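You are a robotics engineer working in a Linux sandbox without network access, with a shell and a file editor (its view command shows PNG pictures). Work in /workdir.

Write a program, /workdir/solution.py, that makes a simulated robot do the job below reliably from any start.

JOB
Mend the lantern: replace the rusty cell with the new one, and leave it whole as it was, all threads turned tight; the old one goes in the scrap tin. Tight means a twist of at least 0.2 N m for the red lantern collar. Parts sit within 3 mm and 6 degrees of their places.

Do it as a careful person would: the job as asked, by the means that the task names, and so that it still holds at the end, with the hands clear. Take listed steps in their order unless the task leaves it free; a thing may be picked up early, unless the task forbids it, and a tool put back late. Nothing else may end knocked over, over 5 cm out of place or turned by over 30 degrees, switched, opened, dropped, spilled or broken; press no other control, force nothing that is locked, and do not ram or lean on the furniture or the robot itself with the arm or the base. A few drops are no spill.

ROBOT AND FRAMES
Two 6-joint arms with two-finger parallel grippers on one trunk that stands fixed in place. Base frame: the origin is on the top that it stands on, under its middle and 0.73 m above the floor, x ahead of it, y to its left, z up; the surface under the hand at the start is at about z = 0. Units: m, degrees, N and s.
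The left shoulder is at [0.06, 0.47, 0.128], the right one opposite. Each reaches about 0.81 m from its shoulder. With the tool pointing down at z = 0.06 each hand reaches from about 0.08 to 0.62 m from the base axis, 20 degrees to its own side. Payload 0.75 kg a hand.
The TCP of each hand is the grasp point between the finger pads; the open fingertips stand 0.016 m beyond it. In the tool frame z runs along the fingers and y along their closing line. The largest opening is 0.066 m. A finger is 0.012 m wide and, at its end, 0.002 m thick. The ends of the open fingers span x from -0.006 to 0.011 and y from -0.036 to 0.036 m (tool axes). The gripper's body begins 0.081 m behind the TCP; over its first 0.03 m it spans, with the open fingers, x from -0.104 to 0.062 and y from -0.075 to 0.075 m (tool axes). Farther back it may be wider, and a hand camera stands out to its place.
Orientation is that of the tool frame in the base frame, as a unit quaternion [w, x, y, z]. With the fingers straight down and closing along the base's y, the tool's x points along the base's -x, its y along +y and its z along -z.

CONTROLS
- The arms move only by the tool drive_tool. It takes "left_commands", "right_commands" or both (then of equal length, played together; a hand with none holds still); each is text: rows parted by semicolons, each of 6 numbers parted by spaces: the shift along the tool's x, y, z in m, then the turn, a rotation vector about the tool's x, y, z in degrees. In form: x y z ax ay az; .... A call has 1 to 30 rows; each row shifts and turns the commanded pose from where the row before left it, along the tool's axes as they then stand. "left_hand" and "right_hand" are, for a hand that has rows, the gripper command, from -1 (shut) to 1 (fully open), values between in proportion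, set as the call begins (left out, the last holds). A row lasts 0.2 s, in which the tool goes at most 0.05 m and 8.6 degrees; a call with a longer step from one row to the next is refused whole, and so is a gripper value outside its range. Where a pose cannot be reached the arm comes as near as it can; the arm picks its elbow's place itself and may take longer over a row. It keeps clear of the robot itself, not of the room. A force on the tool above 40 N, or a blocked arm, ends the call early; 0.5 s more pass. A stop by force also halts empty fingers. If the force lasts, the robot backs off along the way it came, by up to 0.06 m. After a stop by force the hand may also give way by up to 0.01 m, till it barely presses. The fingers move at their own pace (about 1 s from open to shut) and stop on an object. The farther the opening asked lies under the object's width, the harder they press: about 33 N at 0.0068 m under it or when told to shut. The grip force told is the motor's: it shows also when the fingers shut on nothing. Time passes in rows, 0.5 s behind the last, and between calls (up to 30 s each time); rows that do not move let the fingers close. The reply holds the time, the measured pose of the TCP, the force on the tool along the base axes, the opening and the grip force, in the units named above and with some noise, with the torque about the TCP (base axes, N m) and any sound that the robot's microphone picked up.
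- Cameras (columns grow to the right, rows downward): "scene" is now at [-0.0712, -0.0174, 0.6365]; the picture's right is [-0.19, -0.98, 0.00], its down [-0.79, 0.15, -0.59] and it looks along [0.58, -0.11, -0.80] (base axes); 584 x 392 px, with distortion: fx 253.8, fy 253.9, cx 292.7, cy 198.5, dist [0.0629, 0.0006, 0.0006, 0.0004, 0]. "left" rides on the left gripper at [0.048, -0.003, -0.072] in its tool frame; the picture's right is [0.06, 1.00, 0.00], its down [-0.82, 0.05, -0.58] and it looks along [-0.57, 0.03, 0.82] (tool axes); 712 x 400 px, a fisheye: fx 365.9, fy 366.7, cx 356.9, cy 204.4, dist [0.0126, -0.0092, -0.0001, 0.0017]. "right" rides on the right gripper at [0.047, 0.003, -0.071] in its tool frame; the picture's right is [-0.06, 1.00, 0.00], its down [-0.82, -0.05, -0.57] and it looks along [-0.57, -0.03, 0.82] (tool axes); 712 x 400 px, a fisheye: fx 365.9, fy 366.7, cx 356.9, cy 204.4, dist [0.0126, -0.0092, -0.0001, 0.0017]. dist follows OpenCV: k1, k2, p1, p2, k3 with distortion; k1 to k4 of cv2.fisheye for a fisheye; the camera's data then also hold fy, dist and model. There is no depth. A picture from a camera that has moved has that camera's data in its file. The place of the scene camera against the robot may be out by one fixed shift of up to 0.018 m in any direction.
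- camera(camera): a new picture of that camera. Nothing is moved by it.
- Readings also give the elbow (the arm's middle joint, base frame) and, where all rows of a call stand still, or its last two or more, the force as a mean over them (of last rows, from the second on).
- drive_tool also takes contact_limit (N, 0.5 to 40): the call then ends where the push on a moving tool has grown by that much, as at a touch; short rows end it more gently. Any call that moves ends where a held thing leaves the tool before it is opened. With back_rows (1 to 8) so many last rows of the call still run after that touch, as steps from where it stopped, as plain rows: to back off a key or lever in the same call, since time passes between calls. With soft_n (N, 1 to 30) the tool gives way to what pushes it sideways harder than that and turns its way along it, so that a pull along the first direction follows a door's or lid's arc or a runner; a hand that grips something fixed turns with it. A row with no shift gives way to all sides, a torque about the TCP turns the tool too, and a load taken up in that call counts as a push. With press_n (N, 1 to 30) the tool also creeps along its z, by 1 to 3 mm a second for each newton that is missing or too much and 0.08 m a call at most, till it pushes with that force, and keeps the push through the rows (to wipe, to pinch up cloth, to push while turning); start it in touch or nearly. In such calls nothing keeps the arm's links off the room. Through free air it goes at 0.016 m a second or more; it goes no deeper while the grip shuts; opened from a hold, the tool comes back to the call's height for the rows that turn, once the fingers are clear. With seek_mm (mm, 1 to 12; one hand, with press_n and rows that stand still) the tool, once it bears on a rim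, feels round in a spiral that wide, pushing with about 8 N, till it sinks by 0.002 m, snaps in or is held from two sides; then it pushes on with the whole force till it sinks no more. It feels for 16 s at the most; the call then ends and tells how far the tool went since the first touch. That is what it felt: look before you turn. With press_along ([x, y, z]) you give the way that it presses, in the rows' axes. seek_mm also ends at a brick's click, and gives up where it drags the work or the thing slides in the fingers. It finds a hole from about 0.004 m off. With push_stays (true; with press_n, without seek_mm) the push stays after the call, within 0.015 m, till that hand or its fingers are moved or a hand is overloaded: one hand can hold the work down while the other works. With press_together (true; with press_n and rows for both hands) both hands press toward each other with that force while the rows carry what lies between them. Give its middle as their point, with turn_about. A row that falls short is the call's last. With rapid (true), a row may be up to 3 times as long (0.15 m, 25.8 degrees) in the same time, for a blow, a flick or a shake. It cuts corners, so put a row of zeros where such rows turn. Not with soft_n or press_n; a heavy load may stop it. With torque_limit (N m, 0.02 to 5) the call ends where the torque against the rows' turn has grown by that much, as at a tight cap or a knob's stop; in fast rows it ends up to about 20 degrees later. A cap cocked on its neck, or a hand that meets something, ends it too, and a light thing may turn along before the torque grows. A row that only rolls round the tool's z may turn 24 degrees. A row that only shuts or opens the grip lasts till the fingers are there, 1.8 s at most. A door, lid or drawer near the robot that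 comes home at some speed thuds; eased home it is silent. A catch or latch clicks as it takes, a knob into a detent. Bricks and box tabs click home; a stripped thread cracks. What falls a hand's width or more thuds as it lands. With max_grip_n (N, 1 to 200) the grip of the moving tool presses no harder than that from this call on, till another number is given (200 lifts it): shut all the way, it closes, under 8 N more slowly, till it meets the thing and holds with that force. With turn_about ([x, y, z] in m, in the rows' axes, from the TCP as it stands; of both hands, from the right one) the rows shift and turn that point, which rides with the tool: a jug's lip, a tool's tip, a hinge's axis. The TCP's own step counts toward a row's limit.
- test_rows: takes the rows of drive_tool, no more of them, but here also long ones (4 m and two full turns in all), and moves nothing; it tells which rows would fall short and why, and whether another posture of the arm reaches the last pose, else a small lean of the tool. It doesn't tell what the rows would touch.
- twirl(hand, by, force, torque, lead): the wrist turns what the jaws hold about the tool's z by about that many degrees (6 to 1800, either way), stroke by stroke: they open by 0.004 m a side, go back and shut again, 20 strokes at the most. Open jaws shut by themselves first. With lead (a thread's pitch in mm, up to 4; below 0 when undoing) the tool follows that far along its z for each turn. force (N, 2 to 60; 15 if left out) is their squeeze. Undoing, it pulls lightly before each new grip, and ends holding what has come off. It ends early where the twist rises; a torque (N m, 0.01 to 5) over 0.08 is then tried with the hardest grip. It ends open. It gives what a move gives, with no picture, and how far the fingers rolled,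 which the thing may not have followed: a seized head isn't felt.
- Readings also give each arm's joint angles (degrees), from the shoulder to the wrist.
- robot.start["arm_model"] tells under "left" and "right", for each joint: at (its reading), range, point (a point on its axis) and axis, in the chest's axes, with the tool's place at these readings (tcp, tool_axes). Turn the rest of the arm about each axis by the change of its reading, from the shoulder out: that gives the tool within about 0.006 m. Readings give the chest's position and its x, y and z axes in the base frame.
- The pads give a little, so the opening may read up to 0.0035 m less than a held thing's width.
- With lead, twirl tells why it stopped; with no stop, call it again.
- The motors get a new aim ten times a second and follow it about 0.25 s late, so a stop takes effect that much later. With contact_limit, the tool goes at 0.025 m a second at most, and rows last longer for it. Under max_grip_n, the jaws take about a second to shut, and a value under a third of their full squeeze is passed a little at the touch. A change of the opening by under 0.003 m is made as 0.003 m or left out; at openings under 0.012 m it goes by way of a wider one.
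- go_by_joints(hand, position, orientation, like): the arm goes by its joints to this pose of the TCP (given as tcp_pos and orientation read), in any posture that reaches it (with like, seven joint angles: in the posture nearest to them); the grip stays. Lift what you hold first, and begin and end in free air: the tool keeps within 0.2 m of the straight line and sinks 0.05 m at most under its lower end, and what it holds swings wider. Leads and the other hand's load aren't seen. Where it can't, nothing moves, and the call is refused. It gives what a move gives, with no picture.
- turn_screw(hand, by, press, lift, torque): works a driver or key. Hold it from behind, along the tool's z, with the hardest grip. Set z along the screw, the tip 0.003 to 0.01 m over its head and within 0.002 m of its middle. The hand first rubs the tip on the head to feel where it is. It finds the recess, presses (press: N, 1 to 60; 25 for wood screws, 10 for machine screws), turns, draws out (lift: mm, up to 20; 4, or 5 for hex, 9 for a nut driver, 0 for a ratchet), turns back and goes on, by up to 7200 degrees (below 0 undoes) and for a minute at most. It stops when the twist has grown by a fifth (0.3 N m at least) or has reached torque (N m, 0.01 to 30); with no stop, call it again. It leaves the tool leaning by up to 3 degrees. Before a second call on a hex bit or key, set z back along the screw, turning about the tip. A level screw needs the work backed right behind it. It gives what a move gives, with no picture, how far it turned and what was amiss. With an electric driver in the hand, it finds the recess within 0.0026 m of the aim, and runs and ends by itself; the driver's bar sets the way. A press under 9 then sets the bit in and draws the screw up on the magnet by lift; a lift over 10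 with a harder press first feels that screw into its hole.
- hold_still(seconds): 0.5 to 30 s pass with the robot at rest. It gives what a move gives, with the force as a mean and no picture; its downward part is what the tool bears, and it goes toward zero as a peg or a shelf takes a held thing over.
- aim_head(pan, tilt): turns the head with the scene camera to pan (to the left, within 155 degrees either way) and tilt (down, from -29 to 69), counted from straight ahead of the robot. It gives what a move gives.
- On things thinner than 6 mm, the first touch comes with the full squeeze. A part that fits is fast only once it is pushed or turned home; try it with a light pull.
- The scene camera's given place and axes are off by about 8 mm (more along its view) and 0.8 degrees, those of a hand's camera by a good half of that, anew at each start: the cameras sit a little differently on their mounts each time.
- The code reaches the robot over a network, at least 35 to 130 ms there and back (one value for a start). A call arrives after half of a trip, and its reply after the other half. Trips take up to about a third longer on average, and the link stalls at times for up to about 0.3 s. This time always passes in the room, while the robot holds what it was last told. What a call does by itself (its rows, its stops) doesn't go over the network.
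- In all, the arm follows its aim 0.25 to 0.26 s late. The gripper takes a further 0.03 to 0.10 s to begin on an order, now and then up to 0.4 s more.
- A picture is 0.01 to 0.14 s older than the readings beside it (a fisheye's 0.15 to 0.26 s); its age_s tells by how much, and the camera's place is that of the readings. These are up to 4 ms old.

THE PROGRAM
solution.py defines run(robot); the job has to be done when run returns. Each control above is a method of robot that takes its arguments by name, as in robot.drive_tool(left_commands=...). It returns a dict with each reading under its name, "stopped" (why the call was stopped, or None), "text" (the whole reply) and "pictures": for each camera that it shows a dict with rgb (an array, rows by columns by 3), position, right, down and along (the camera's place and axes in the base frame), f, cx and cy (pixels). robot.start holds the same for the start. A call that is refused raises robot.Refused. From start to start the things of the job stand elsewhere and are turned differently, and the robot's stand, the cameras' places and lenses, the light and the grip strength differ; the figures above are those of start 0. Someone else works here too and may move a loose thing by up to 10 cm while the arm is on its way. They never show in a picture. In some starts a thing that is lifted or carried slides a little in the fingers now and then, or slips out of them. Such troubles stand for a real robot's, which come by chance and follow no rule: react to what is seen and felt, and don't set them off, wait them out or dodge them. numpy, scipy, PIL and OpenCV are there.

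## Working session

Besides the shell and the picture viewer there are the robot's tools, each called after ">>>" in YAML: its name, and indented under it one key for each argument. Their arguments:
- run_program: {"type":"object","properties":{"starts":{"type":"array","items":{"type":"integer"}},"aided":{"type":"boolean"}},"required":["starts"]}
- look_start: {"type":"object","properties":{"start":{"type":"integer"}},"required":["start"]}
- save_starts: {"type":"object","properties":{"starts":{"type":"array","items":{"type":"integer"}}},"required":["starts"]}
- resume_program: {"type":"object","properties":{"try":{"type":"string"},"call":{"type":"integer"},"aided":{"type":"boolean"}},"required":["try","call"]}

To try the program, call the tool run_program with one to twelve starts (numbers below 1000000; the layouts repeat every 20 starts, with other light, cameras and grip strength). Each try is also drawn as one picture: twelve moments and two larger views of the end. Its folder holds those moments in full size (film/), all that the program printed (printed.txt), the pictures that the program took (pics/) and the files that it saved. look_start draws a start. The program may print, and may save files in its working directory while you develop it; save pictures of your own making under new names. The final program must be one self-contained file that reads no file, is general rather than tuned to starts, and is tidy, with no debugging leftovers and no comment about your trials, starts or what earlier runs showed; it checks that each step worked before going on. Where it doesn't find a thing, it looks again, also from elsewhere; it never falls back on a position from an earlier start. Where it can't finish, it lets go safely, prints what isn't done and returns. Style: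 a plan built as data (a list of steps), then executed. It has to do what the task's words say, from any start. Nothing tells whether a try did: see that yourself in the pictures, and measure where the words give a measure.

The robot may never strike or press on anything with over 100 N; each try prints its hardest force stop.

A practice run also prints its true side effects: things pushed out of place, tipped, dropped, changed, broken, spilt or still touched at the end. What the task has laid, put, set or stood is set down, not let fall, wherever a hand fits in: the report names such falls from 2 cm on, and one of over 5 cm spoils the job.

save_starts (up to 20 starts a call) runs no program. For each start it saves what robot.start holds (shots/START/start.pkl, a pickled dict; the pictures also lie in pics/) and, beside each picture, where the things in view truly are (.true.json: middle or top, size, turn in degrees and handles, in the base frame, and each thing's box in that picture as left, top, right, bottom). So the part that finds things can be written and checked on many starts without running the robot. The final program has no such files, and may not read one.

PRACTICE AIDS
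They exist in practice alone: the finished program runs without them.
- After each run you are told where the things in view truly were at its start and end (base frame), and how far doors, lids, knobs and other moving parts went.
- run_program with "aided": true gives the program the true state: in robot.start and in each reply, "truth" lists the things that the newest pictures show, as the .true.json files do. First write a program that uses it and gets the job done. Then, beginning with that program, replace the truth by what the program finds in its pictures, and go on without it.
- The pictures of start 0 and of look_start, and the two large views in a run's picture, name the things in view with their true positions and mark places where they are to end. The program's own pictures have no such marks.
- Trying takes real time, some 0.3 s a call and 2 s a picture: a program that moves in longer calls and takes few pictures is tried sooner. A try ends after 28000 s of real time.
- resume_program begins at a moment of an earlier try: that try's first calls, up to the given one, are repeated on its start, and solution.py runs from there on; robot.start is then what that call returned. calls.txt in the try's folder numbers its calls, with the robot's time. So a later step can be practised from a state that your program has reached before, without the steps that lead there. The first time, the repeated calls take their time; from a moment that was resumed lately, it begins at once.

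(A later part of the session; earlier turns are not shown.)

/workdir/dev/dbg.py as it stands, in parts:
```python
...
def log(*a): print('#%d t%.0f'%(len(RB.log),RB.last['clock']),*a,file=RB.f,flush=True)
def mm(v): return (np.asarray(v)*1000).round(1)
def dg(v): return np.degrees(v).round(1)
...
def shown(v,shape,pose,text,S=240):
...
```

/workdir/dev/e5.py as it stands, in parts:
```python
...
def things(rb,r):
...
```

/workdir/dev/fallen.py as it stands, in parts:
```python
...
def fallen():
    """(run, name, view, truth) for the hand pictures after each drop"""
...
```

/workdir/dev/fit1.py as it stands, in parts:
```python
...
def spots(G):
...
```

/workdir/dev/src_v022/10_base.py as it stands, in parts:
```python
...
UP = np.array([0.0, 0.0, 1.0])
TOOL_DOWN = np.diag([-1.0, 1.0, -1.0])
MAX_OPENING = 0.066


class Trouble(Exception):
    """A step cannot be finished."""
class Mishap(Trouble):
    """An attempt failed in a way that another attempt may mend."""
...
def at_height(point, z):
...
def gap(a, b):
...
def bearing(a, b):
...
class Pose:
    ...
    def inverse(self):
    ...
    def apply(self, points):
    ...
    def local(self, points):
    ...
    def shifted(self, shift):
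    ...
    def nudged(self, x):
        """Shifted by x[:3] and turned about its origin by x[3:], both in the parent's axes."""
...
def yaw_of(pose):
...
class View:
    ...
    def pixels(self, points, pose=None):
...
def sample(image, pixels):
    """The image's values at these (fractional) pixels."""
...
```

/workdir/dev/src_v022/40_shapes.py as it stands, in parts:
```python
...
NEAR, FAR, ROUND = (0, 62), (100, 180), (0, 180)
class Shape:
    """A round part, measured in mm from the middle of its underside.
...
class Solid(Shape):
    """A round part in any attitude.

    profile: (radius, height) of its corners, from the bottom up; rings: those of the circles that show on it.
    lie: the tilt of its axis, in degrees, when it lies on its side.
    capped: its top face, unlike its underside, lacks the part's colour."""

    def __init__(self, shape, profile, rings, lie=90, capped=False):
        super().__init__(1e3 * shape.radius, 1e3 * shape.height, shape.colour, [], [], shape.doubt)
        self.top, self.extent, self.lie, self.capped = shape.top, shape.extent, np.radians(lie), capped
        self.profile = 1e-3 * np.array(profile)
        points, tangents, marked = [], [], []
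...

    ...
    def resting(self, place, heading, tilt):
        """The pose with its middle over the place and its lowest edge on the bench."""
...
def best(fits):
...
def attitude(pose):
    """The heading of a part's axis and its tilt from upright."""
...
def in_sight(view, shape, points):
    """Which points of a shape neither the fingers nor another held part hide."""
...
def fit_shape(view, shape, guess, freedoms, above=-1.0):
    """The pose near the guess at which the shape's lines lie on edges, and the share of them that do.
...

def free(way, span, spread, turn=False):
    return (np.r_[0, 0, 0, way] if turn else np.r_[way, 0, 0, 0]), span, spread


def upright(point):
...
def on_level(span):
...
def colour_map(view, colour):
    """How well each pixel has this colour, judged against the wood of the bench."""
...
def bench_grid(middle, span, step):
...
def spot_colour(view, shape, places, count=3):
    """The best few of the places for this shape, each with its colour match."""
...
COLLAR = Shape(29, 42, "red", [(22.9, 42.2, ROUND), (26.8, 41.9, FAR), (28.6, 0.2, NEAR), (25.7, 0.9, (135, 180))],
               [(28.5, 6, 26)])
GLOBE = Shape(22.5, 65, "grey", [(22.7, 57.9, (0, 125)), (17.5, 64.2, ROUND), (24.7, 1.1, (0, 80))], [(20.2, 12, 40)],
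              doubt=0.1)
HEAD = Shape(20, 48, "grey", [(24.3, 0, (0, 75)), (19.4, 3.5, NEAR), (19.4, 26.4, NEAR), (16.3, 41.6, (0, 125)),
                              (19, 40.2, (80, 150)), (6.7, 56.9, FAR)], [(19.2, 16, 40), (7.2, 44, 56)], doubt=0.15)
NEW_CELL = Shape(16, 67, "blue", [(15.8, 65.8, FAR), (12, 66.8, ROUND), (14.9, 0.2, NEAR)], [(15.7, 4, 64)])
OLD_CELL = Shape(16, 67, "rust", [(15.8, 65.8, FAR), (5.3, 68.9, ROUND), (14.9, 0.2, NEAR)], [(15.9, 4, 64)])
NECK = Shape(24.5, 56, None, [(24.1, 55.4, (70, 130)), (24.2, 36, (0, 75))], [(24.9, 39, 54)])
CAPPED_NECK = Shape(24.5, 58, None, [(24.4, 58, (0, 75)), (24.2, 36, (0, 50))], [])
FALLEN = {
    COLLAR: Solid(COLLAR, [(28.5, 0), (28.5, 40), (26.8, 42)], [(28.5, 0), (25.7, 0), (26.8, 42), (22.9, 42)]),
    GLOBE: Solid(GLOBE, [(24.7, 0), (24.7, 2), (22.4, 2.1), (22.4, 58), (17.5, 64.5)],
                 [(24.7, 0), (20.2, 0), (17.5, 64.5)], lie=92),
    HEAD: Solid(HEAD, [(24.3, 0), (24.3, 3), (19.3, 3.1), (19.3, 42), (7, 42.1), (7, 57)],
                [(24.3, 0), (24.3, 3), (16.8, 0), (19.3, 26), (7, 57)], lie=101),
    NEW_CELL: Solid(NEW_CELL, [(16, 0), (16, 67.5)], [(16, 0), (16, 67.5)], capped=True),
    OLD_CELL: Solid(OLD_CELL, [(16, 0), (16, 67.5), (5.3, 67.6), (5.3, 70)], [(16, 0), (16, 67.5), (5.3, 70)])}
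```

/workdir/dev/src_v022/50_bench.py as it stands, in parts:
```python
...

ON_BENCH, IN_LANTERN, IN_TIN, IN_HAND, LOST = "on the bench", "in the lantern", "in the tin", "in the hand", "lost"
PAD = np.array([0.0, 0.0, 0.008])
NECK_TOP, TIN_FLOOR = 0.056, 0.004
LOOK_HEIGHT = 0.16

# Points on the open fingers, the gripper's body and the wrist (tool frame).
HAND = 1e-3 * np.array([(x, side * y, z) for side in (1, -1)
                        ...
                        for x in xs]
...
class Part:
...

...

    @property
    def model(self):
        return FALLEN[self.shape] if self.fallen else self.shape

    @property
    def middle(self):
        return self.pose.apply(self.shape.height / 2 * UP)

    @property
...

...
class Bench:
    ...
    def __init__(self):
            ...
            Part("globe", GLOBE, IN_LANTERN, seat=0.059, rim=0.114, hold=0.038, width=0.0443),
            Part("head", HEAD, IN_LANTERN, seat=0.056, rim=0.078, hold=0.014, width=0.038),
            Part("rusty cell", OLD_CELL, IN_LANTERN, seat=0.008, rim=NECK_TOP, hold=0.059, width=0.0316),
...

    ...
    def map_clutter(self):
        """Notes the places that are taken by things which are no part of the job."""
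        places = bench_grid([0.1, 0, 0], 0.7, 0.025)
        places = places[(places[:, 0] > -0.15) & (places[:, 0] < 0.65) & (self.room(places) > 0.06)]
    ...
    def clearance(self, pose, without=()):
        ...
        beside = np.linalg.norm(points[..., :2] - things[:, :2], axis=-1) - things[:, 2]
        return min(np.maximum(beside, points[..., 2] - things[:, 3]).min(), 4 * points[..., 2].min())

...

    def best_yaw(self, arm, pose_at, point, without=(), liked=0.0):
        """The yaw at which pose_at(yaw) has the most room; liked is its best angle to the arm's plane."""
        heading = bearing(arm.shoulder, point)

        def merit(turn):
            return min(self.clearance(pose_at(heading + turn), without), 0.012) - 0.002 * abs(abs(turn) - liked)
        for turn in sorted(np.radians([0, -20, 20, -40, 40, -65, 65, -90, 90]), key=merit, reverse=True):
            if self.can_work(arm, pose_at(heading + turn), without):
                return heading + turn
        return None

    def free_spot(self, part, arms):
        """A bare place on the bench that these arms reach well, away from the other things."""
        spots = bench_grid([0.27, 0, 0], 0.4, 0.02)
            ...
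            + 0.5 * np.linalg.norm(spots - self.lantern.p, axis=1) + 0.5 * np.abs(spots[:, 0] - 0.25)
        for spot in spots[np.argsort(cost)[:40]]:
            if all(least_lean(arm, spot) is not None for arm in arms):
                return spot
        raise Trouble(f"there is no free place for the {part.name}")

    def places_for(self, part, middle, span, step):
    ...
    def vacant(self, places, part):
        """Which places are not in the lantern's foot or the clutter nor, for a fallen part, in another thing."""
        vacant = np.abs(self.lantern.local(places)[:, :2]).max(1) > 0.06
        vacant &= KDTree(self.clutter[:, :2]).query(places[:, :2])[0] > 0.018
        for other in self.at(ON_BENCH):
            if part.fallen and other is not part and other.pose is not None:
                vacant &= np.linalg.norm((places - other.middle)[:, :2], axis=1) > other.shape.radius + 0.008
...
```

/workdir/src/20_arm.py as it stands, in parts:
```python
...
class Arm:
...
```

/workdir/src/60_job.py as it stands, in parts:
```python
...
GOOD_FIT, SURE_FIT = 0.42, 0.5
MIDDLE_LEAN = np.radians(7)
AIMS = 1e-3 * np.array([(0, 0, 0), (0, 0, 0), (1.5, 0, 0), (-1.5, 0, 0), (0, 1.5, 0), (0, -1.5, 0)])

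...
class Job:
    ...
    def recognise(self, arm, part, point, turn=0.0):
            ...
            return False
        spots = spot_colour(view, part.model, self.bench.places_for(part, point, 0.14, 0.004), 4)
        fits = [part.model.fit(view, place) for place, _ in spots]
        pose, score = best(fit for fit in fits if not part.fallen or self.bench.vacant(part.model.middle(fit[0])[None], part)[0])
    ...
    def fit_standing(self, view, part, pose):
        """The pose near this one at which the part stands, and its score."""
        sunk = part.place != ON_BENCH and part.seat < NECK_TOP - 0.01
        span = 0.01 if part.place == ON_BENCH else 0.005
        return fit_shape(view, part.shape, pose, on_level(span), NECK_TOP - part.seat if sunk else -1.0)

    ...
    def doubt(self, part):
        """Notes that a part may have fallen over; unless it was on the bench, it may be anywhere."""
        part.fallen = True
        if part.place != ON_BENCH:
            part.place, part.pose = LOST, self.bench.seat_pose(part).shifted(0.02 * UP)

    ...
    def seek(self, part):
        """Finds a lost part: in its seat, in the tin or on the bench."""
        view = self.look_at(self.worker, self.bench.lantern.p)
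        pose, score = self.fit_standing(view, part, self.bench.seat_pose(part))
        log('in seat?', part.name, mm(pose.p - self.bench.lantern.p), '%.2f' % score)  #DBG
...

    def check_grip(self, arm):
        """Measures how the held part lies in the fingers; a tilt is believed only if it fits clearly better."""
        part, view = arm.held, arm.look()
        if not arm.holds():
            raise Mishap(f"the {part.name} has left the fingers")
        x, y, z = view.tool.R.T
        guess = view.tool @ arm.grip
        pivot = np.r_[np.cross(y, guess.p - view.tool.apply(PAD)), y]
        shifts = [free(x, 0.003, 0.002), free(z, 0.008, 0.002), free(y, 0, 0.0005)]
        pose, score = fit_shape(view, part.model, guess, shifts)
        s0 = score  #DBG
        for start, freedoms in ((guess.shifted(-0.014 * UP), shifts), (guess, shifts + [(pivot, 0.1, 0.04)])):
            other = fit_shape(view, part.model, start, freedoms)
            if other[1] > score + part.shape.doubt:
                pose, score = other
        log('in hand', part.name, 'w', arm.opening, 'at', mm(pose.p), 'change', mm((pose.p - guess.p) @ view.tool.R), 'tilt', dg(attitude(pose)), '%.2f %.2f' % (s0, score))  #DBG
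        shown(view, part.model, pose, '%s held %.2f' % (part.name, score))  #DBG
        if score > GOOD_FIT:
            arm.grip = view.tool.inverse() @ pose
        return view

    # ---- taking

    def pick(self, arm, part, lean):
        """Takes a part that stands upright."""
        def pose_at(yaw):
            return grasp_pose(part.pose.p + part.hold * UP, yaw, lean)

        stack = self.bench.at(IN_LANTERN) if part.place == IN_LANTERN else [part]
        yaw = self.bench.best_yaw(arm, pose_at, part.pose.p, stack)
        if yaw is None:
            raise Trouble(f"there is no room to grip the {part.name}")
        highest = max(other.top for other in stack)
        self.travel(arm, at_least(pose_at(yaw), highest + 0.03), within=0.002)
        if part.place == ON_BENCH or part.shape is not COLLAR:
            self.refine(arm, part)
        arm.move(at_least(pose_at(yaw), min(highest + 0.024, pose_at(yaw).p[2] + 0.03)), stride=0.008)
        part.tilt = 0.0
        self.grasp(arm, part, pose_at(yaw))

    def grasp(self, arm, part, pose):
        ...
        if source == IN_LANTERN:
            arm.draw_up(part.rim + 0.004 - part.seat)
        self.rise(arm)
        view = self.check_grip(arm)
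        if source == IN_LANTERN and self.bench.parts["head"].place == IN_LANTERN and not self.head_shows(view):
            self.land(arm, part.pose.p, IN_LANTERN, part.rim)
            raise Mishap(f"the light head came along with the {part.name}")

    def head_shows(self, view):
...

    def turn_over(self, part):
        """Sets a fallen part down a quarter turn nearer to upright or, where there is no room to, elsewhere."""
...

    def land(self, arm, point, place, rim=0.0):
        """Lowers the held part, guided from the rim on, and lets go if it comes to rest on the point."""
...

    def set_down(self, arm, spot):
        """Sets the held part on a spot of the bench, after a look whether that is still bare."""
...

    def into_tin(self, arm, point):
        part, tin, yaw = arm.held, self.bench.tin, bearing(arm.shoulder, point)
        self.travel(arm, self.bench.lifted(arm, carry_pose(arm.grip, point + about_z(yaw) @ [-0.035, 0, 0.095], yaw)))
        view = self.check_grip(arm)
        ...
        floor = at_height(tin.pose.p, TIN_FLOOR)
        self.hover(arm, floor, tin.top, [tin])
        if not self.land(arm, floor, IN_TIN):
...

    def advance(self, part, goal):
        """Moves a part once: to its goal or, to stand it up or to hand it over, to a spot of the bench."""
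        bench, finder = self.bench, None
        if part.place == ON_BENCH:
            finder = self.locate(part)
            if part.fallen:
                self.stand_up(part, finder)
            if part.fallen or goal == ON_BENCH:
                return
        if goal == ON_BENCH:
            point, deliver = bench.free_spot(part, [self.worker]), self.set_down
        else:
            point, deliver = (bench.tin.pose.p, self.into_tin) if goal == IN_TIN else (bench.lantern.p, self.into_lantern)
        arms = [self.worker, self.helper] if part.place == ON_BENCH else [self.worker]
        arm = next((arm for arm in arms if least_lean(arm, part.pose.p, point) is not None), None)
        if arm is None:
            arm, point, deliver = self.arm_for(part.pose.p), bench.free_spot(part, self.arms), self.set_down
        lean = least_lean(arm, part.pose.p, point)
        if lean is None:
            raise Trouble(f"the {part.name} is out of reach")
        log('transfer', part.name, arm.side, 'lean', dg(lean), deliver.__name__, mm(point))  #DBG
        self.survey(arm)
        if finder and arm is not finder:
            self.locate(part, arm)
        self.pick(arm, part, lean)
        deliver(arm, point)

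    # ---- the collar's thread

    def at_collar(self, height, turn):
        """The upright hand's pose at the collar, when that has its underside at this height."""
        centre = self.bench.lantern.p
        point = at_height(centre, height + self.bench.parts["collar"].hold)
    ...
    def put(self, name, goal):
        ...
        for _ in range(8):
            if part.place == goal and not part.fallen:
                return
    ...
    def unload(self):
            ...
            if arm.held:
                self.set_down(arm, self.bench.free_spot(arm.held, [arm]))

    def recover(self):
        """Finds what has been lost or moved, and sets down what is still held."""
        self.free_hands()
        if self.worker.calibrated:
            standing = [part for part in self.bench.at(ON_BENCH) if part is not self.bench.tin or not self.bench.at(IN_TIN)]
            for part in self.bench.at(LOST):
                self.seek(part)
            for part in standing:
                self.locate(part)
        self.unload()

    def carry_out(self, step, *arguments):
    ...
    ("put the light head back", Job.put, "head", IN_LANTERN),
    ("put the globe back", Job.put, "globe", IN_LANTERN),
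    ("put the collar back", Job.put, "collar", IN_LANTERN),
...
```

View /workdir/dev/m.png

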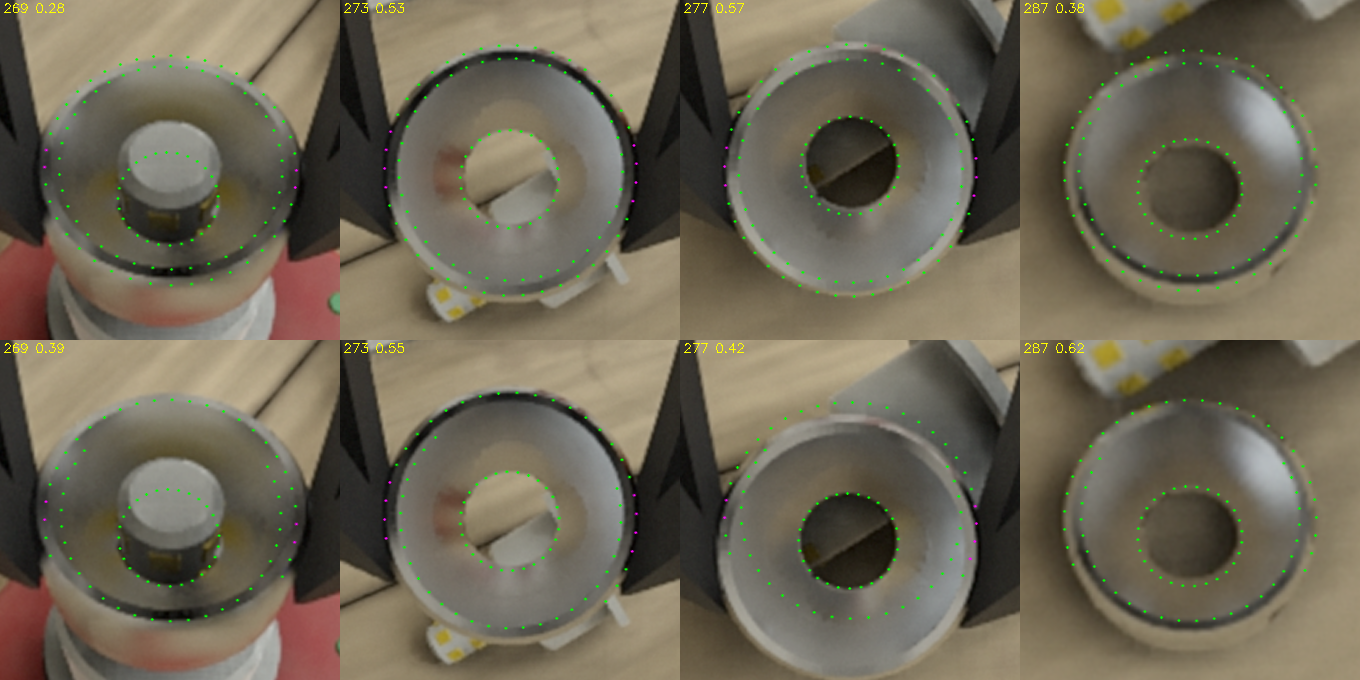

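```bash
cd /workdir && python - <<'E'
exec(open('dev/sub.py').read())
sub('src/40_shapes.py',
('''NEW_CELL = Shape(16, 67, "blue"''','''BARE_HEAD = Shape(19, 30, "grey", [(24.3, 0, (0, 75)), (19.4, 3.5, NEAR), (19.3, 26, (75, 150)), (6.7, 56.9, FAR)],
                  [(7.2, 32, 56)], doubt=0.15)
REFLECTOR = Shape(19, 16, "dull", [(16.3, 15.6, (0, 125)), (18.6, 14.6, (60, 180)), (7.9, 1, ROUND)], [], doubt=0.1)
NEW_CELL = Shape(16, 67, "blue"'''),
('''    NEW_CELL: Solid(''','''    BARE_HEAD: Solid(BARE_HEAD, [(24.3, 0), (24.3, 3), (19.3, 3.1), (19.3, 26), (7, 26.1), (7, 57)],
                     [(24.3, 0), (24.3, 3), (16.8, 0), (19.3, 26), (7, 57)], lie=102),
    REFLECTOR: Solid(REFLECTOR, [(11, 0), (17, 7), (18.6, 16)], [(7.9, 0), (16.3, 16), (18.6, 16)], lie=60),
    NEW_CELL: Solid('''))
sub('src/50_bench.py',
('''ON_BENCH, IN_LANTERN, IN_TIN, IN_HAND, LOST = "on the bench", "in the lantern", "in the tin", "in the hand", "lost"
''','''ON_BENCH, IN_LANTERN, IN_TIN = "on the bench", "in the lantern", "in the tin"
IN_HAND, ON_HEAD, LOST = "in the hand", "on the light head", "lost"
'''),
('''LOOK_HEIGHT = 0.16
''','''LOOK_HEIGHT = 0.16
MIDDLE_LEAN = np.radians(7)
'''),
('''    @property
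    def middle(self):
        return self.pose.apply''','''    @property
    def settled(self):
        """Whether it stands upright and, in the lantern, has gone all the way down."""
        return not self.fallen and self.pose.p[2] < self.seat + 0.01

    @property
    def middle(self):
        return self.pose.apply'''),
('''            Part("head", HEAD,''','''            Part("reflector", REFLECTOR, ON_HEAD, seat=0.082, rim=0.114, hold=0.012, width=0.0368),
            Part("head", HEAD,'''),
('''        places = bench_grid([0.1, 0, 0], 0.7, 0.025)''','''        places = bench_grid([0.1, 0, 0.015], 0.7, 0.025)'''),
('''    def best_yaw(self, arm, pose_at, point, without=(), liked=0.0):
        """The yaw at which pose_at(yaw) has the most room; liked is its best angle to the arm's plane."""
        heading = bearing(arm.shoulder, point)

        def merit(turn):
            return min(self.clearance(pose_at(heading + turn), without), 0.012) - 0.002 * abs(abs(turn) - liked)
        for turn in sorted(np.radians([0, -20, 20, -40, 40, -65, 65, -90, 90]), key=merit, reverse=True):
            if self.can_work(arm, pose_at(heading + turn), without):
                return heading + turn
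        return None

    def free_spot(self, part, arms):
        """A bare place on the bench that these arms reach well, away from the other things."""''',
'''    def ways(self, arm, pose_at, point, without=()):
        """The poses pose_at(yaw) at which the hand can work, those with the most room first."""
        def merit(turn):
            return min(self.clearance(poses[turn], without), 0.012) - 0.002 * abs(turn)

        heading = bearing(arm.shoulder, point)
        poses = {turn: pose_at(heading + turn) for turn in np.radians([0, -20, 20, -40, 40, -65, 65, -90, 90])}
        return (poses[turn] for turn in sorted(poses, key=merit, reverse=True) if self.can_work(arm, poses[turn], without))

    def ways_down(self, arm, point, without=()):
        """The hand's poses at which its load rests on this point."""
        return self.ways(arm, lambda yaw: carry_pose(arm.grip, point, yaw, arm.held.tilt), point, without)

    def grips(self, part, pose, arms, quarters):
        """Grips on a fallen part at this pose, to set it down so many quarter turns nearer to upright.

        Each is the arm, the hand's pose and the part's next tilt."""
        heading, tilt = attitude(pose)
        rests = np.array([0, part.model.lie, np.pi])
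        wanted = rests[max(np.abs(rests - tilt).argmin() - quarters, 0)]
        point = pose.apply(min(part.hold + 0.005, max(part.shape.height / 2, 0.019)) * UP)
        for arm in arms:
            for yaw in heading + np.radians(np.arange(0, 360, 30 if tilt > 3 else 180)):
                for way in (1, -1) if tilt > 3 else (np.cos(yaw - heading),):
                    hand = grasp_pose(point, yaw, MIDDLE_LEAN + way * (wanted - tilt) / 2)
                    if self.can_work(arm, hand, [part]):
                        yield arm, hand, wanted

    def landing(self, arm, takers):
        """The hand's pose for setting its load on a free spot, from which the takers can go on with it."""
        part = arm.held
        for spot in self.free_spots(part, takers):
            for hand in self.ways_down(arm, spot + FALLEN[part.shape].resting(spot, 0.0, part.tilt).p * UP):
                poses = [(hand @ arm.grip).nudged(np.r_[np.zeros(5), turn]) for turn in (-0.1, 0.1)]
                if not part.tilt or all(any(self.grips(part, pose, takers, 1)) for pose in poses):
                    return hand
        raise Trouble(f"there is no free place for the {part.name}")

    def free_spots(self, part, arms):
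        """Bare places on the bench that these arms reach well, away from the other things; the best first."""'''),
('''        for spot in spots[np.argsort(cost)[:40]]:
            if all(least_lean(arm, spot) is not None for arm in arms):
                return spot
        raise Trouble(f"there is no free place for the {part.name}")
''','''        return (spots[i] for i in np.argsort(cost)[:80]
                if cost[i] < 9 and all(least_lean(arm, spots[i]) is not None for arm in arms))
'''),
('''        """Which places are not in the lantern's foot or the clutter nor, for a fallen part, in another thing."""''',
 '''        """Which places are not in the lantern's foot or the clutter nor, for a fallen part, in a thing of its colour."""'''),
('''query(places[:, :2])[0] > 0.018''','''query(places[:, :2])[0] > 0.022'''),
('''            if part.fallen and other is not part and other.pose is not None:''',
 '''            if part.fallen and other is not part and other.shape.colour == part.shape.colour:'''))
sub('src/60_job.py',
('''MIDDLE_LEAN = np.radians(7)
''',''),
('''        spots = spot_colour(view, part.model, self.bench.places_for(part, point, 0.14, 0.004), 4)
''','''        spots = spot_colour(view, part.model, self.bench.places_for(part, point, 0.14, 0.004), 4)
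'''),
('''        sunk = part.place != ON_BENCH and part.seat < NECK_TOP - 0.01
        span = 0.01 if part.place == ON_BENCH else 0.005
        return fit_shape(view, part.shape, pose, on_level(span), NECK_TOP - part.seat if sunk else -1.0)''',
'''        seated = abs(pose.p[2] - part.seat) < 0.001
        hidden = NECK_TOP - part.seat if seated and part.seat < NECK_TOP - 0.01 else -1.0
        return fit_shape(view, part.shape, pose, on_level(0.005 if seated else 0.01), hidden)'''),
('''        """Notes that a part may have fallen over; unless it was on the bench, it may be anywhere."""
        part.fallen = True
        if part.place != ON_BENCH:
            part.place, part.pose = LOST, self.bench.seat_pose(part).shifted(0.02 * UP)''',
'''        """Notes that a part may have fallen over; unless it was on the bench, it may be anywhere, also on the lantern."""
        part.fallen = True
        if part.place != ON_BENCH:
            part.place, part.pose = LOST, upright(at_height(self.bench.lantern.p, min(part.rim, part.seat + 0.048, 0.08)))'''),
('''        """Finds a lost part: in its seat, in the tin or on the bench."""
        view = self.look_at(self.worker, self.bench.lantern.p)
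        pose, score = self.fit_standing(view, part, self.bench.seat_pose(part))''',
'''        """Finds a lost part: in its seat or perched above it, in the tin or on the bench."""
        view = self.look_at(self.worker, self.bench.lantern.p)
        pose, score = best(self.fit_standing(view, part, pose) for pose in (self.bench.seat_pose(part), part.pose))'''),
('''    def check_grip(self, arm):
        """Measures how the held part lies in the fingers; a tilt is believed only if it fits clearly better."""
        part, view = arm.held, arm.look()
        if not arm.holds():
            raise Mishap(f"the {part.name} has left the fingers")
        x, y, z = view.tool.R.T
        guess = view.tool @ arm.grip
        pivot = np.r_[np.cross(y, guess.p - view.tool.apply(PAD)), y]
        shifts = [free(x, 0.003, 0.002), free(z, 0.008, 0.002), free(y, 0, 0.0005)]
        pose, score = fit_shape(view, part.model, guess, shifts)
        s0 = score  #DBG
        for start, freedoms in ((guess.shifted(-0.014 * UP), shifts), (guess, shifts + [(pivot, 0.1, 0.04)])):
            other = fit_shape(view, part.model, start, freedoms)
            if other[1] > score + part.shape.doubt:
                pose, score = other
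        log('in hand', part.name, 'w', arm.opening, 'at', mm(pose.p), 'change', mm((pose.p - guess.p) @ view.tool.R), 'tilt', dg(attitude(pose)), '%.2f %.2f' % (s0, score))  #DBG
        shown(view, part.model, pose, '%s held %.2f' % (part.name, score))  #DBG
        if score > GOOD_FIT:
            arm.grip = view.tool.inverse() @ pose
        return view
''','''    def check_grip(self, arm):
        """Measures how the held part lies in the fingers, and returns the picture."""
        part, view = arm.held, arm.look()
        if not arm.holds():
            raise Mishap(f"the {part.name} has left the fingers")
        guess = view.tool @ arm.grip
        pose, score = fit_held(view, part.model, guess)
        log('in hand', part.name, 'w', arm.opening, 'at', mm(pose.p), 'change', mm((pose.p - guess.p) @ view.tool.R), 'tilt', dg(attitude(pose)), '%.2f' % score)  #DBG
        shown(view, part.model, pose, '%s held %.2f' % (part.name, score))  #DBG
        if score > GOOD_FIT:
            arm.grip = view.tool.inverse() @ pose
        elif part.model is HEAD:
            self.check_reflector(arm, view, score)
        return view

    def check_reflector(self, arm, view, to_beat):
        """Sees whether the fingers hold the reflector alone; from then on it is a part of its own."""
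        head, reflector = arm.held, self.bench.parts["reflector"]
        view.held = None
        pose, score = fit_held(view, REFLECTOR, upright(view.tool.apply(PAD) - reflector.hold * UP))
        log('reflector alone?', mm(pose.p), dg(attitude(pose)), '%.2f' % score)  #DBG
        shown(view, REFLECTOR, pose, 'refl? %.2f' % score)  #DBG
        if score > to_beat + 0.1 and to_beat < GOOD_FIT - 0.1:
            arm.held, arm.grip = reflector, view.tool.inverse() @ pose
            reflector.place, head.shape = IN_HAND, BARE_HEAD
            self.doubt(head)
            raise Mishap("the light head has slid out from under its reflector")
'''),
('''        def pose_at(yaw):
            return grasp_pose(part.pose.p + part.hold * UP, yaw, lean)

        stack = self.bench.at(IN_LANTERN) if part.place == IN_LANTERN else [part]
        yaw = self.bench.best_yaw(arm, pose_at, part.pose.p, stack)
        if yaw is None:
            raise Trouble(f"there is no room to grip the {part.name}")
        highest = max(other.top for other in stack)
        self.travel(arm, at_least(pose_at(yaw), highest + 0.03), within=0.002)
        if part.place == ON_BENCH or part.shape is not COLLAR:
            self.refine(arm, part)
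        arm.move(at_least(pose_at(yaw), min(highest + 0.024, pose_at(yaw).p[2] + 0.03)), stride=0.008)
        part.tilt = 0.0
        self.grasp(arm, part, pose_at(yaw))
''','''        place, stack = part.pose.p, self.bench.at(IN_LANTERN) if part.place == IN_LANTERN else [part]
        pose = next(self.bench.ways(arm, lambda yaw: grasp_pose(place + part.hold * UP, yaw, lean), place, stack), None)
        if pose is None:
            raise Trouble(f"there is no room to grip the {part.name}")
        highest = max(other.top for other in stack)
        self.travel(arm, at_least(pose, highest + 0.03), within=0.002)
        if part.place == ON_BENCH or part.shape is not COLLAR:
            self.refine(arm, part)
        pose, part.tilt = pose.shifted(part.pose.p - place), 0.0
        arm.move(at_least(pose, min(highest + 0.024, pose.p[2] + 0.03)), stride=0.008)
        self.grasp(arm, part, pose)
'''),
('''            arm.draw_up(part.rim + 0.004 - part.seat)
        self.rise(arm)
        view = self.check_grip(arm)
        if source == IN_LANTERN and self.bench.parts["head"].place == IN_LANTERN and not self.head_shows(view):
            self.land(arm, part.pose.p, IN_LANTERN, part.rim)
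            raise Mishap(f"the light head came along with the {part.name}")
''','''            arm.draw_up(part.rim + 0.004 - part.pose.p[2])
        self.rise(arm)
        view, head = self.check_grip(arm), self.bench.parts["head"]
        if source == head.place == IN_LANTERN and not self.head_shows(view):
            self.land(arm, part.pose.p, IN_LANTERN, part.rim)
            if not self.head_shows(arm.look()):
                self.doubt(head)
            raise Mishap(f"the light head came along with the {part.name}")
'''))
s=open('src/60_job.py').read()
a=s.index('    def turn_over(');b=s.index('    def land(')
s=s[:a]+'''    def fallen_grip(self, part):
        """The grip that turns a fallen part a quarter nearer to upright or, failing that, one to lay it elsewhere."""
        for quarters in (1, 0):
            for arm, pose, part.tilt in self.bench.grips(part, part.pose, [self.worker, self.helper], quarters):
                log('turn over', part.name, arm.side, dg([*attitude(part.pose), part.tilt, yaw_of(pose), np.arccos(-pose.R[2, 2])]))  #DBG
                return arm, pose
        raise Trouble(f"there is no room to grip the fallen {part.name}")

    def turn_over(self, part, finder):
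        arm, pose = self.fallen_grip(part)
        if arm is not finder:
            self.survey(arm)
            self.locate(part, arm)
            arm, pose = self.fallen_grip(part)
        self.travel(arm, at_least(pose, part.top + 0.024), within=0.002)
        self.grasp(arm, part, pose)
        self.set_down(arm, [arm])

    # ---- setting down

    def hover(self, arm, pose, rim=0.0):
        """Brings the held part over this pose of the hand, clear of the rim, and takes a picture."""
        if pose is None:
            raise Mishap(f"there is no room to set the {arm.held.name} down")
        self.travel(arm, pose.shifted((max(rim - (pose @ arm.grip).p[2], 0) + 0.018) * UP), within=0.002)
        return self.check_grip(arm)

'''+s[b:]
a=s.index('    def set_down(');b=s.index('    def into_tin(')
s=s[:a]+'''    def set_down(self, arm, takers):
        """Sets the held part where the takers reach it, after a look whether that spot is still bare."""
        bench, part = self.bench, arm.held
        pose = bench.landing(arm, takers)
        point, yaw = (pose @ arm.grip).p, yaw_of(pose)
        log('landing', mm(point), dg(yaw))  #DBG
        bench.taken.append(at_height(point, 0.0))
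        view = self.hover(arm, pose, point[2] + bench.ceiling() - 0.014)
        around = bench_grid(at_height(point, 0.01), 0.03, 0.005)
        around = around[in_sight(view, None, around)]
        covered = sum(sample(colour_map(view, colour), view.pixels(around)).sum() for colour in ("blue", "dull", "red"))
        log('bare?', len(around), '%.1f' % covered)  #DBG
        if covered > 15:
            raise Mishap(f"something stands where the {part.name} was to go")
        self.hover(arm, carry_pose(arm.grip, point, yaw, part.tilt))
        if not self.land(arm, point, ON_BENCH):
            raise Mishap(f"the {part.name} did not come to rest on the bench")
        bench.taken.pop()
        if not part.fallen:
            self.refine(arm, part)

    def into_lantern(self, arm):
        bench, part = self.bench, arm.held
        neck, point = CAPPED_NECK if bench.parts["head"].place == IN_LANTERN else NECK, bench.seat_pose(part).p
        for aim in AIMS:
            view = self.hover(arm, next(bench.ways_down(arm, point, bench.at(IN_LANTERN)), None), part.rim)
            pose, score = fit_shape(view, neck, upright(at_height(point, 0.0)), on_level(0.004))
            log('neck', mm(pose.p - bench.lantern.p), '%.2f' % score)  #DBG
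            shown(view, neck, pose, 'neck %.2f' % score)  #DBG
            if score > GOOD_FIT and gap(pose.p, bench.lantern.p) < 0.006:
                point = at_height(pose.p, part.seat)
            if self.land(arm, point + aim, IN_LANTERN, part.rim):
                if part.shape is not COLLAR:
                    self.refine(arm, part)
                return
        raise Mishap(f"the {part.name} does not go into its place")

'''+s[b:]
a=s.index('    def advance(');b=s.index("    # ---- the collar's thread")
s=s[:a]+'''    def advance(self, part, goal):
        """Moves a part once: to its goal or, to stand it up or to hand it over, to a spot of the bench."""
        bench, finder = self.bench, None
        if part.place == ON_BENCH:
            finder = self.locate(part)
            if part.fallen:
                return self.turn_over(part, finder)
            if goal == ON_BENCH:
                return
        ends = [part.pose.p] + {ON_BENCH: [], IN_TIN: [bench.tin.pose.p], IN_LANTERN: [bench.lantern.p]}[goal]
        arms = [self.worker, self.helper] if part.place == ON_BENCH else [self.worker]
        arm, takers = next((arm for arm in arms if least_lean(arm, *ends) is not None), None), [self.worker]
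        if arm is None:
            arm, takers, goal, ends = self.arm_for(part.pose.p), self.arms, ON_BENCH, ends[:1]
        if goal == ON_BENCH:
            ends.append(next(bench.free_spots(part, takers), part.pose.p))
        lean = least_lean(arm, *ends)
        if lean is None:
            raise Trouble(f"the {part.name} is out of reach")
        log('transfer', part.name, arm.side, 'lean', dg(lean), goal, mm(ends[-1]))  #DBG
        self.survey(arm)
        if finder and arm is not finder:
            self.locate(part, arm)
        self.pick(arm, part, lean)
        if goal == ON_BENCH:
            self.set_down(arm, takers)
        elif goal == IN_TIN:
            self.into_tin(arm)
        else:
            self.into_lantern(arm)

'''+s[b:]
open('src/60_job.py','w').write(s)
sub('src/60_job.py',
('''    def into_tin(self, arm, point):
        part, tin, yaw = arm.held, self.bench.tin, bearing(arm.shoulder, point)
''','''    def into_tin(self, arm):
        part, tin = arm.held, self.bench.tin
        point, yaw = tin.pose.p, bearing(arm.shoulder, tin.pose.p)
'''),
('''        self.hover(arm, floor, tin.top, [tin])''','''        self.hover(arm, next(self.bench.ways_down(arm, floor, [tin]), None), tin.top)'''),
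('''            if part.place == goal and not part.fallen:''','''            if part.place == ON_HEAD or part.place == goal and part.settled:'''),
('''                self.set_down(arm, self.bench.free_spot(arm.held, [arm]))''','''                self.set_down(arm, [arm])'''),
('''        """Finds what has been lost or moved, and sets down what is still held."""
        self.free_hands()
        if self.worker.calibrated:
            standing = [part for part in self.bench.at(ON_BENCH) if part is not self.bench.tin or not self.bench.at(IN_TIN)]
            for part in self.bench.at(LOST):
                self.seek(part)
            for part in standing:
                self.locate(part)
        self.unload()
''','''        """Sets down what is still held, and finds what has been moved or lost."""
        self.free_hands()
        self.unload()
        if self.worker.calibrated:
            for part in self.bench.at(ON_BENCH):
                if part is not self.bench.tin or not self.bench.at(IN_TIN):
                    self.locate(part)
            for part in self.bench.at(LOST):
                self.seek(part)
'''),
('''    ("put the globe back",''','''    ("put the reflector back, if it has come off", Job.put, "reflector", IN_LANTERN),
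    ("put the globe back",'''))
sub('src/40_shapes.py',('''def free(way,''','''def fit_held(view, shape, guess):
    """The pose of a part in the fingers and its score; a long slide or a tilt has to fit clearly better."""
    x, y, z = view.tool.R.T
    pivot = np.r_[np.cross(y, guess.p - view.tool.apply(PAD)), y]
    shifts = [free(x, 0.003, 0.002), free(z, 0.008, 0.002), free(y, 0, 0.0005)]
    pose, score = fit_shape(view, shape, guess, shifts)
    for start, freedoms in ((guess.shifted(-0.014 * UP), shifts), (guess, shifts + [(pivot, 0.1, 0.04)])):
        other = fit_shape(view, shape, start, freedoms)
        if other[1] > score + shape.doubt:
            pose, score = other
    return pose, score


def free(way,'''))
sub('src/50_bench.py',('PAD = np.array([0.0, 0.0, 0.008])\n',''))
sub('src/10_base.py',('MAX_OPENING = 0.066\n','PAD = np.array([0.0, 0.0, 0.008])\nMAX_OPENING = 0.066\n'))
E
grep -n "best_yaw\|free_spot\b\|stand_up" src/*.py; cat dev/sub.py
```

```text
def sub(f,*pairs):
    s=open(f).read()
    for a,b in pairs:
        assert a in s,(f,a)
        s=s.replace(a,b)
    open(f,'w').write(s)
```

```bash
cd /workdir && python - <<'E'
exec(open('dev/sub.py').read())
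sub('src/60_job.py',('min(part.rim, part.seat + 0.048, 0.08)','min(part.rim, 0.08)'))
sub('src/50_bench.py',('pose.apply(min(part.hold + 0.005, max(part.shape.height / 2, 0.019)) * UP)','pose.apply(part.model.waist * UP)'))
sub('src/40_shapes.py',
('''    lie: the tilt''','''    waist: the height at which to grip it when it has fallen.
    lie: the tilt'''),
('def __init__(self, shape, profile, rings, lie=90, capped=False):','def __init__(self, shape, waist, profile, rings, lie=90, capped=False):'),
('        self.profile = 1e-3 * np.array(profile)','        self.waist, self.profile = 1e-3 * waist, 1e-3 * np.array(profile)'),
('Solid(COLLAR, ','Solid(COLLAR, 21, '),('Solid(GLOBE, ','Solid(GLOBE, 32, '),('Solid(HEAD, ','Solid(HEAD, 19, '),('Solid(BARE_HEAD, ','Solid(BARE_HEAD, 19, '),
('Solid(REFLECTOR, ','Solid(REFLECTOR, 13, '),('Solid(NEW_CELL, ','Solid(NEW_CELL, 34, '),('Solid(OLD_CELL, ','Solid(OLD_CELL, 34, '))
E
cat > dev/refl.py <<'E'

_grasp2=Job.grasp
def grasp2(self,arm,part,pose):
    if part.shape is HEAD and not part.fallen and part.place==globals().get('REFL_AT',IN_LANTERN):
        pose=pose.shifted(.021*UP);part.pose=part.pose.shifted(.021*UP);log('HIGH GRIP')
    _grasp2(self,arm,part,pose)
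Job.grasp=grasp2
E
python dev/res.py 023_start62 251 dev/refl.py
```

```text
1959 solution.py
resume 023_start62 call 251 step 5
```

>>> resume_program:
  try: "023_start62"
  call: 251
  aided: true

```text
start 62: the program ran to its end; ended at 383 s after 36 calls; force stops 0; side effects: lantern reflector is still touched; picture: runs/024_start62/film.png
truly, at the start (base frame, m): cell middle [0.247, 0.079, 0.035], turned 69.0 degrees; white light head middle [0.28, 0.16, 0.085], turned -90.0 degrees; silver reflector middle [0.28, 0.16, 0.09], turned -90.0 degrees; clear lantern globe middle [0.28, 0.16, 0.092], turned -90.0 degrees; red lantern collar middle [0.28, 0.16, 0.059], turned -90.0 degrees; scrap tin top [0.302, -0.131, 0.004], turned -88.0 degrees; porcelain fuse cover middle [0.33, -0.5, 0.016], turned -93.0 degrees; porcelain fuse cover middle [0.33, -0.43, 0.016], turned -88.0 degrees; porcelain tumbler switch middle [0.44, -0.5, 0.02], turned -90.0 degrees; porcelain tumbler switch middle [0.44, -0.42, 0.02], turned -90.0 degrees; porcelain fuse cover middle [0.33, -0.36, 0.016], turned -86.0 degrees; brown switch dome middle [0.44, -0.335, 0.013], turned -90.0 degrees; yellow cartridge fuse middle [0.225, -0.5, 0.011], turned -95.0 degrees; blue cartridge fuse middle [0.225, -0.434, 0.011], turned -87.0 degrees; red cartridge fuse middle [0.225, -0.368, 0.011], turned -86.0 degrees; leaflet middle [0.581, 0.147, 0.133], turned -99.0 degrees
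truly, at the end (base frame, m): cell middle [0.247, 0.079, 0.035], turned 69.0 degrees; white light head middle [0.266, -0.005, 0.029], turned -156.0 degrees; silver reflector middle [0.324, 0.424, 0.233], turned -49.0 degrees; clear lantern globe middle [0.191, -0.021, 0.033], turned -111.0 degrees; red lantern collar middle [0.312, 0.34, 0.021], turned 115.0 degrees; rusty cell middle [0.28, 0.169, 0.051], turned -81.0 degrees; scrap tin top [0.302, -0.131, 0.004], turned -88.0 degrees; porcelain fuse cover middle [0.33, -0.43, 0.016], turned -88.0 degrees; porcelain fuse cover middle [0.33, -0.36, 0.016], turned -86.0 degrees; porcelain fuse cover middle [0.33, -0.5, 0.016], turned -93.0 degrees; blue cartridge fuse middle [0.225, -0.434, 0.011], turned -87.0 degrees; red cartridge fuse middle [0.225, -0.368, 0.011], turned -86.0 degrees; porcelain tumbler switch middle [0.44, -0.42, 0.02], turned -90.0 degrees; yellow cartridge fuse middle [0.225, -0.5, 0.011], turned -95.0 degrees; brown switch dome middle [0.44, -0.335, 0.013], turned -90.0 degrees; porcelain tumbler switch middle [0.44, -0.5, 0.02], turned -90.0 degrees
Mishap: something stands where the head was to go.
Mishap: something stands where the head was to go.
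Mishap: the light head has slid out from under its reflector.
While letting go: there is no free place for the reflector.
While letting go: there is no free place for the reflector.
Stopped: there is no free place for the reflector. Not done: take the light head with its reflector off; put the rusty cell in the scrap tin; put the new cell in; put the light head back; put the reflector back, if it has come off; put the globe back; put the collar back; screw the collar tight; take the hands away.
```

```bash
cd /workdir && cut -c1-200 runs/024_start62/notes.txt | grep -v -E " (lower|draw) "; cp runs/024_start62/fits.jpg dev/m.jpg
```

```text
#251 t330 STEP take the light head with its reflector off
#251 t330 transfer head left lean 0.0 on the bench [290.   0.   0.]
#256 t336           TRUE new 247 79 35 y69 t0 | head 278 162 85 y-91 t0 | refl 279 162 90 y-91 t0 | globe 191 -21 33 y-111 t0 | collar 312 340 21 y115 t0 | foot 278 161 28 y-90 t0
#256 t336 refine head [277.3 162.   56. ] [-1.5  2.   0. ] 0.78
#257 t338 HIGH GRIP
#264 t348 closed head 0.0372 23.4 [278.1 161.9  97.7]
#269 t352           TRUE refl 278 162 106 y-91 t0
#269 t352 in hand head w 0.0372 at [278.5 160.1  83.1] change [-3.3  0.2 10. ] tilt [-21.1   0.4] 0.34
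#269 t352 reflector alone? [276.2 162.9  98.4] [0. 0.] 0.58
#269 t352 landing [290.   0.   0.] -43.9
#272 t357           TRUE head 266 -5 29 y-156 t0 | refl 293 0 107 y-91 t28 | old 280 169 51 y-81 t11 | tin 302 -131 20 y-88 t0 | foot 280 173 36 y-90 t11
#272 t357 in hand head w 0.0369 at [294.9  -2.5 101.5] change [-4.8  0.4 -7.4] tilt [-47.8   0. ] 0.23
#272 t357 reflector alone? [287.    4.2 101.9] [-44.4  15.2] 0.30
#272 t357 bare? 169 76.5
#272 t357 MISHAP something stands where the head was to go
#272 t357 landing [150.  60.   0.] -77.6
#275 t362           TRUE refl 151 58 108 y-124 t29
#275 t362 in hand head w 0.0369 at [151.2  56.2  92.9] change [-3.6  0.2  2.4] tilt [-78.7   0.5] 0.19
#275 t362 reflector alone? [149.6  62.5  98.8] [0. 0.] 0.12
#275 t362 bare? 169 27.3
#275 t362 MISHAP something stands where the head was to go
#275 t362 landing [150. 220.   0.] -70.2
#279 t368           TRUE refl 152 220 108 y-117 t28
#279 t368 in hand head w 0.0369 at [150.4 221.4 100.5] change [ 0.6 -0.2 -6. ] tilt [-118.8    0.2] 0.15
#279 t368 reflector alone? [152.  217.3 107.5] [0. 0.] 0.26
#279 t368 MISHAP the light head has slid out from under its reflector
#280 t370 TROUBLE there is no free place for the reflector
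#283 t378           TRUE refl 244 210 160 y-102 t28
#287 t382           TRUE refl 324 424 233 y-49 t29
```

View /workdir/dev/m.jpg

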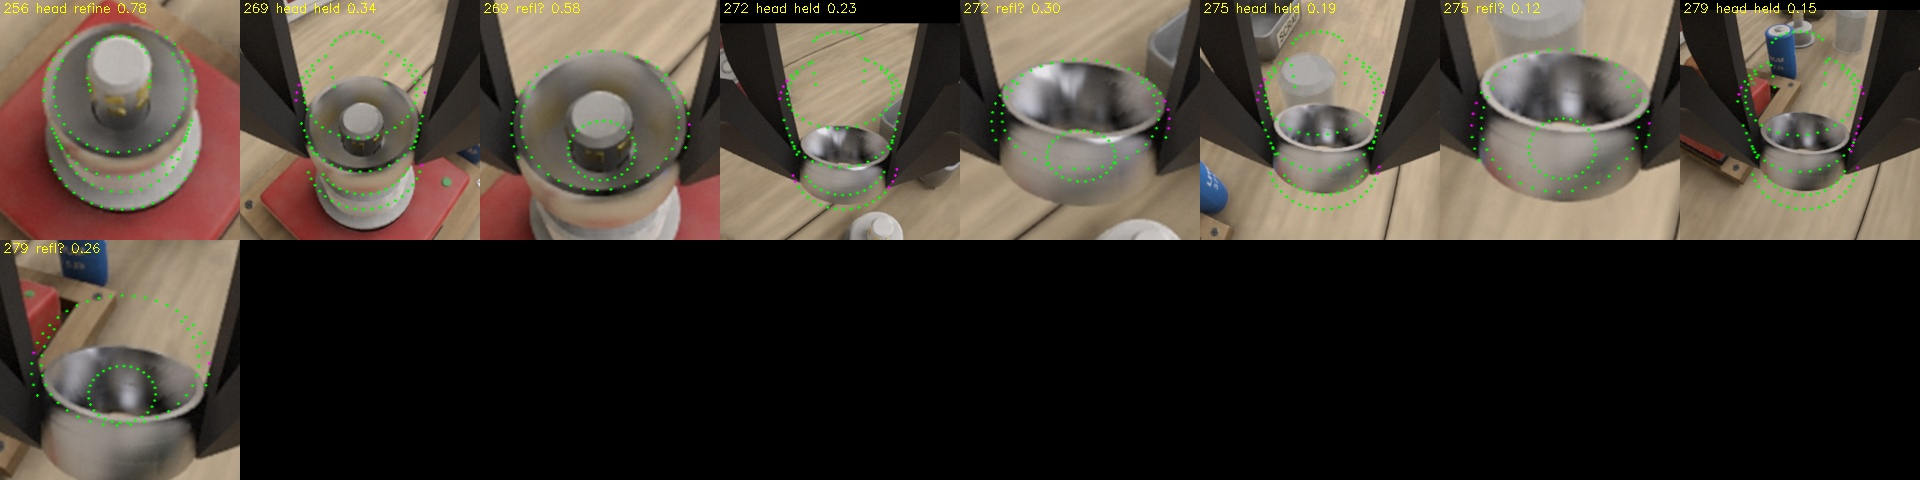

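```bash
cd /workdir && python - <<'E'
exec(open('dev/sub.py').read())
sub('src/40_shapes.py',('''    x, y, z = view.tool.R.T
    pivot''','''    x, y, z = view.tool.R.T
    view.held = guess, shape
    pivot'''))
sub('src/60_job.py',
('''            self.check_reflector(arm, view, score)
        return view''','''            self.check_reflector(arm, view, score)
        view.held = view.tool @ arm.grip, part.model
        return view'''),
('''        view.held = None
''',''),
('''        if score > to_beat + 0.1 and to_beat < GOOD_FIT - 0.1:''','''        if score > max(to_beat, 0.3) and view.tool.local(pose.p)[2] > FINGERTIP - 0.003:'''))
sub('src/10_base.py',('MAX_OPENING = 0.066\n','FINGERTIP, MAX_OPENING = 0.016, 0.066\n'))
sub('src/50_bench.py',('4 * points[..., 2].min())','4 * points[HAND[:, 2] < FINGERTIP, 0, 2].min())'))
E
grep -n "FINGERTIP\|0\.016" src/*.py | head; python dev/res.py 023_start62 251 dev/refl.py
```

```text
src/10_base.py:10:FINGERTIP, MAX_OPENING = 0.016, 0.066
src/30_calib.py:131:        square = (size < FOOT_HALF) * 1.0 - (size > FOOT_HALF + 0.004) * (size < FOOT_HALF + 0.016)
src/50_bench.py:140:        return min(np.maximum(beside, points[..., 2] - things[:, 3]).min(), 4 * points[HAND[:, 2] < FINGERTIP, 0, 2].min())
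src/60_job.py:240:        if score > max(to_beat, 0.3) and view.tool.local(pose.p)[2] > FINGERTIP - 0.003:
1960 solution.py
resume 023_start62 call 251 step 5
```

>>> resume_program:
  try: "023_start62"
  call: 251
  aided: true

```text
start 62: the program ran to its end; ended at 977 s after 481 calls; force stops 0; side effects: none; picture: runs/025_start62/film.png
truly, at the start (base frame, m): cell middle [0.247, 0.079, 0.035], turned 69.0 degrees; white light head middle [0.28, 0.16, 0.085], turned -90.0 degrees; silver reflector middle [0.28, 0.16, 0.09], turned -90.0 degrees; clear lantern globe middle [0.28, 0.16, 0.092], turned -90.0 degrees; red lantern collar middle [0.28, 0.16, 0.059], turned -90.0 degrees; scrap tin top [0.302, -0.131, 0.004], turned -88.0 degrees; porcelain fuse cover middle [0.33, -0.5, 0.016], turned -93.0 degrees; porcelain fuse cover middle [0.33, -0.43, 0.016], turned -88.0 degrees; porcelain tumbler switch middle [0.44, -0.5, 0.02], turned -90.0 degrees; porcelain tumbler switch middle [0.44, -0.42, 0.02], turned -90.0 degrees; porcelain fuse cover middle [0.33, -0.36, 0.016], turned -86.0 degrees; brown switch dome middle [0.44, -0.335, 0.013], turned -90.0 degrees; yellow cartridge fuse middle [0.225, -0.5, 0.011], turned -95.0 degrees; blue cartridge fuse middle [0.225, -0.434, 0.011], turned -87.0 degrees; red cartridge fuse middle [0.225, -0.368, 0.011], turned -86.0 degrees; leaflet middle [0.581, 0.147, 0.133], turned -99.0 degrees
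truly, at the end (base frame, m): white light head middle [0.281, 0.159, 0.085], turned -124.0 degrees; silver reflector middle [0.293, -0.001, 0.008], turned -60.0 degrees; clear lantern globe middle [0.191, -0.021, 0.033], turned -111.0 degrees; red lantern collar middle [0.312, 0.34, 0.021], turned 115.0 degrees; rusty cell middle [0.301, -0.13, 0.039], turned -161.0 degrees; scrap tin top [0.302, -0.131, 0.004], turned -88.0 degrees; porcelain fuse cover middle [0.33, -0.43, 0.016], turned -88.0 degrees; porcelain fuse cover middle [0.33, -0.36, 0.016], turned -86.0 degrees; porcelain fuse cover middle [0.33, -0.5, 0.016], turned -93.0 degrees; blue cartridge fuse middle [0.225, -0.434, 0.011], turned -87.0 degrees; red cartridge fuse middle [0.225, -0.368, 0.011], turned -86.0 degrees; yellow cartridge fuse middle [0.225, -0.5, 0.011], turned -95.0 degrees; porcelain tumbler switch middle [0.44, -0.42, 0.02], turned -90.0 degrees; brown switch dome middle [0.44, -0.335, 0.013], turned -90.0 degrees; porcelain tumbler switch middle [0.44, -0.5, 0.02], turned -90.0 degrees; red lantern foot middle [0.279, 0.16, 0.028], turned -90.0 degrees
Mishap: the light head has slid out from under its reflector.
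Mishap: the head is not where it was.
Stopped: there is no room to grip the reflector. Not done: put the reflector back, if it has come off; put the globe back; put the collar back; screw the collar tight; take the hands away.
```

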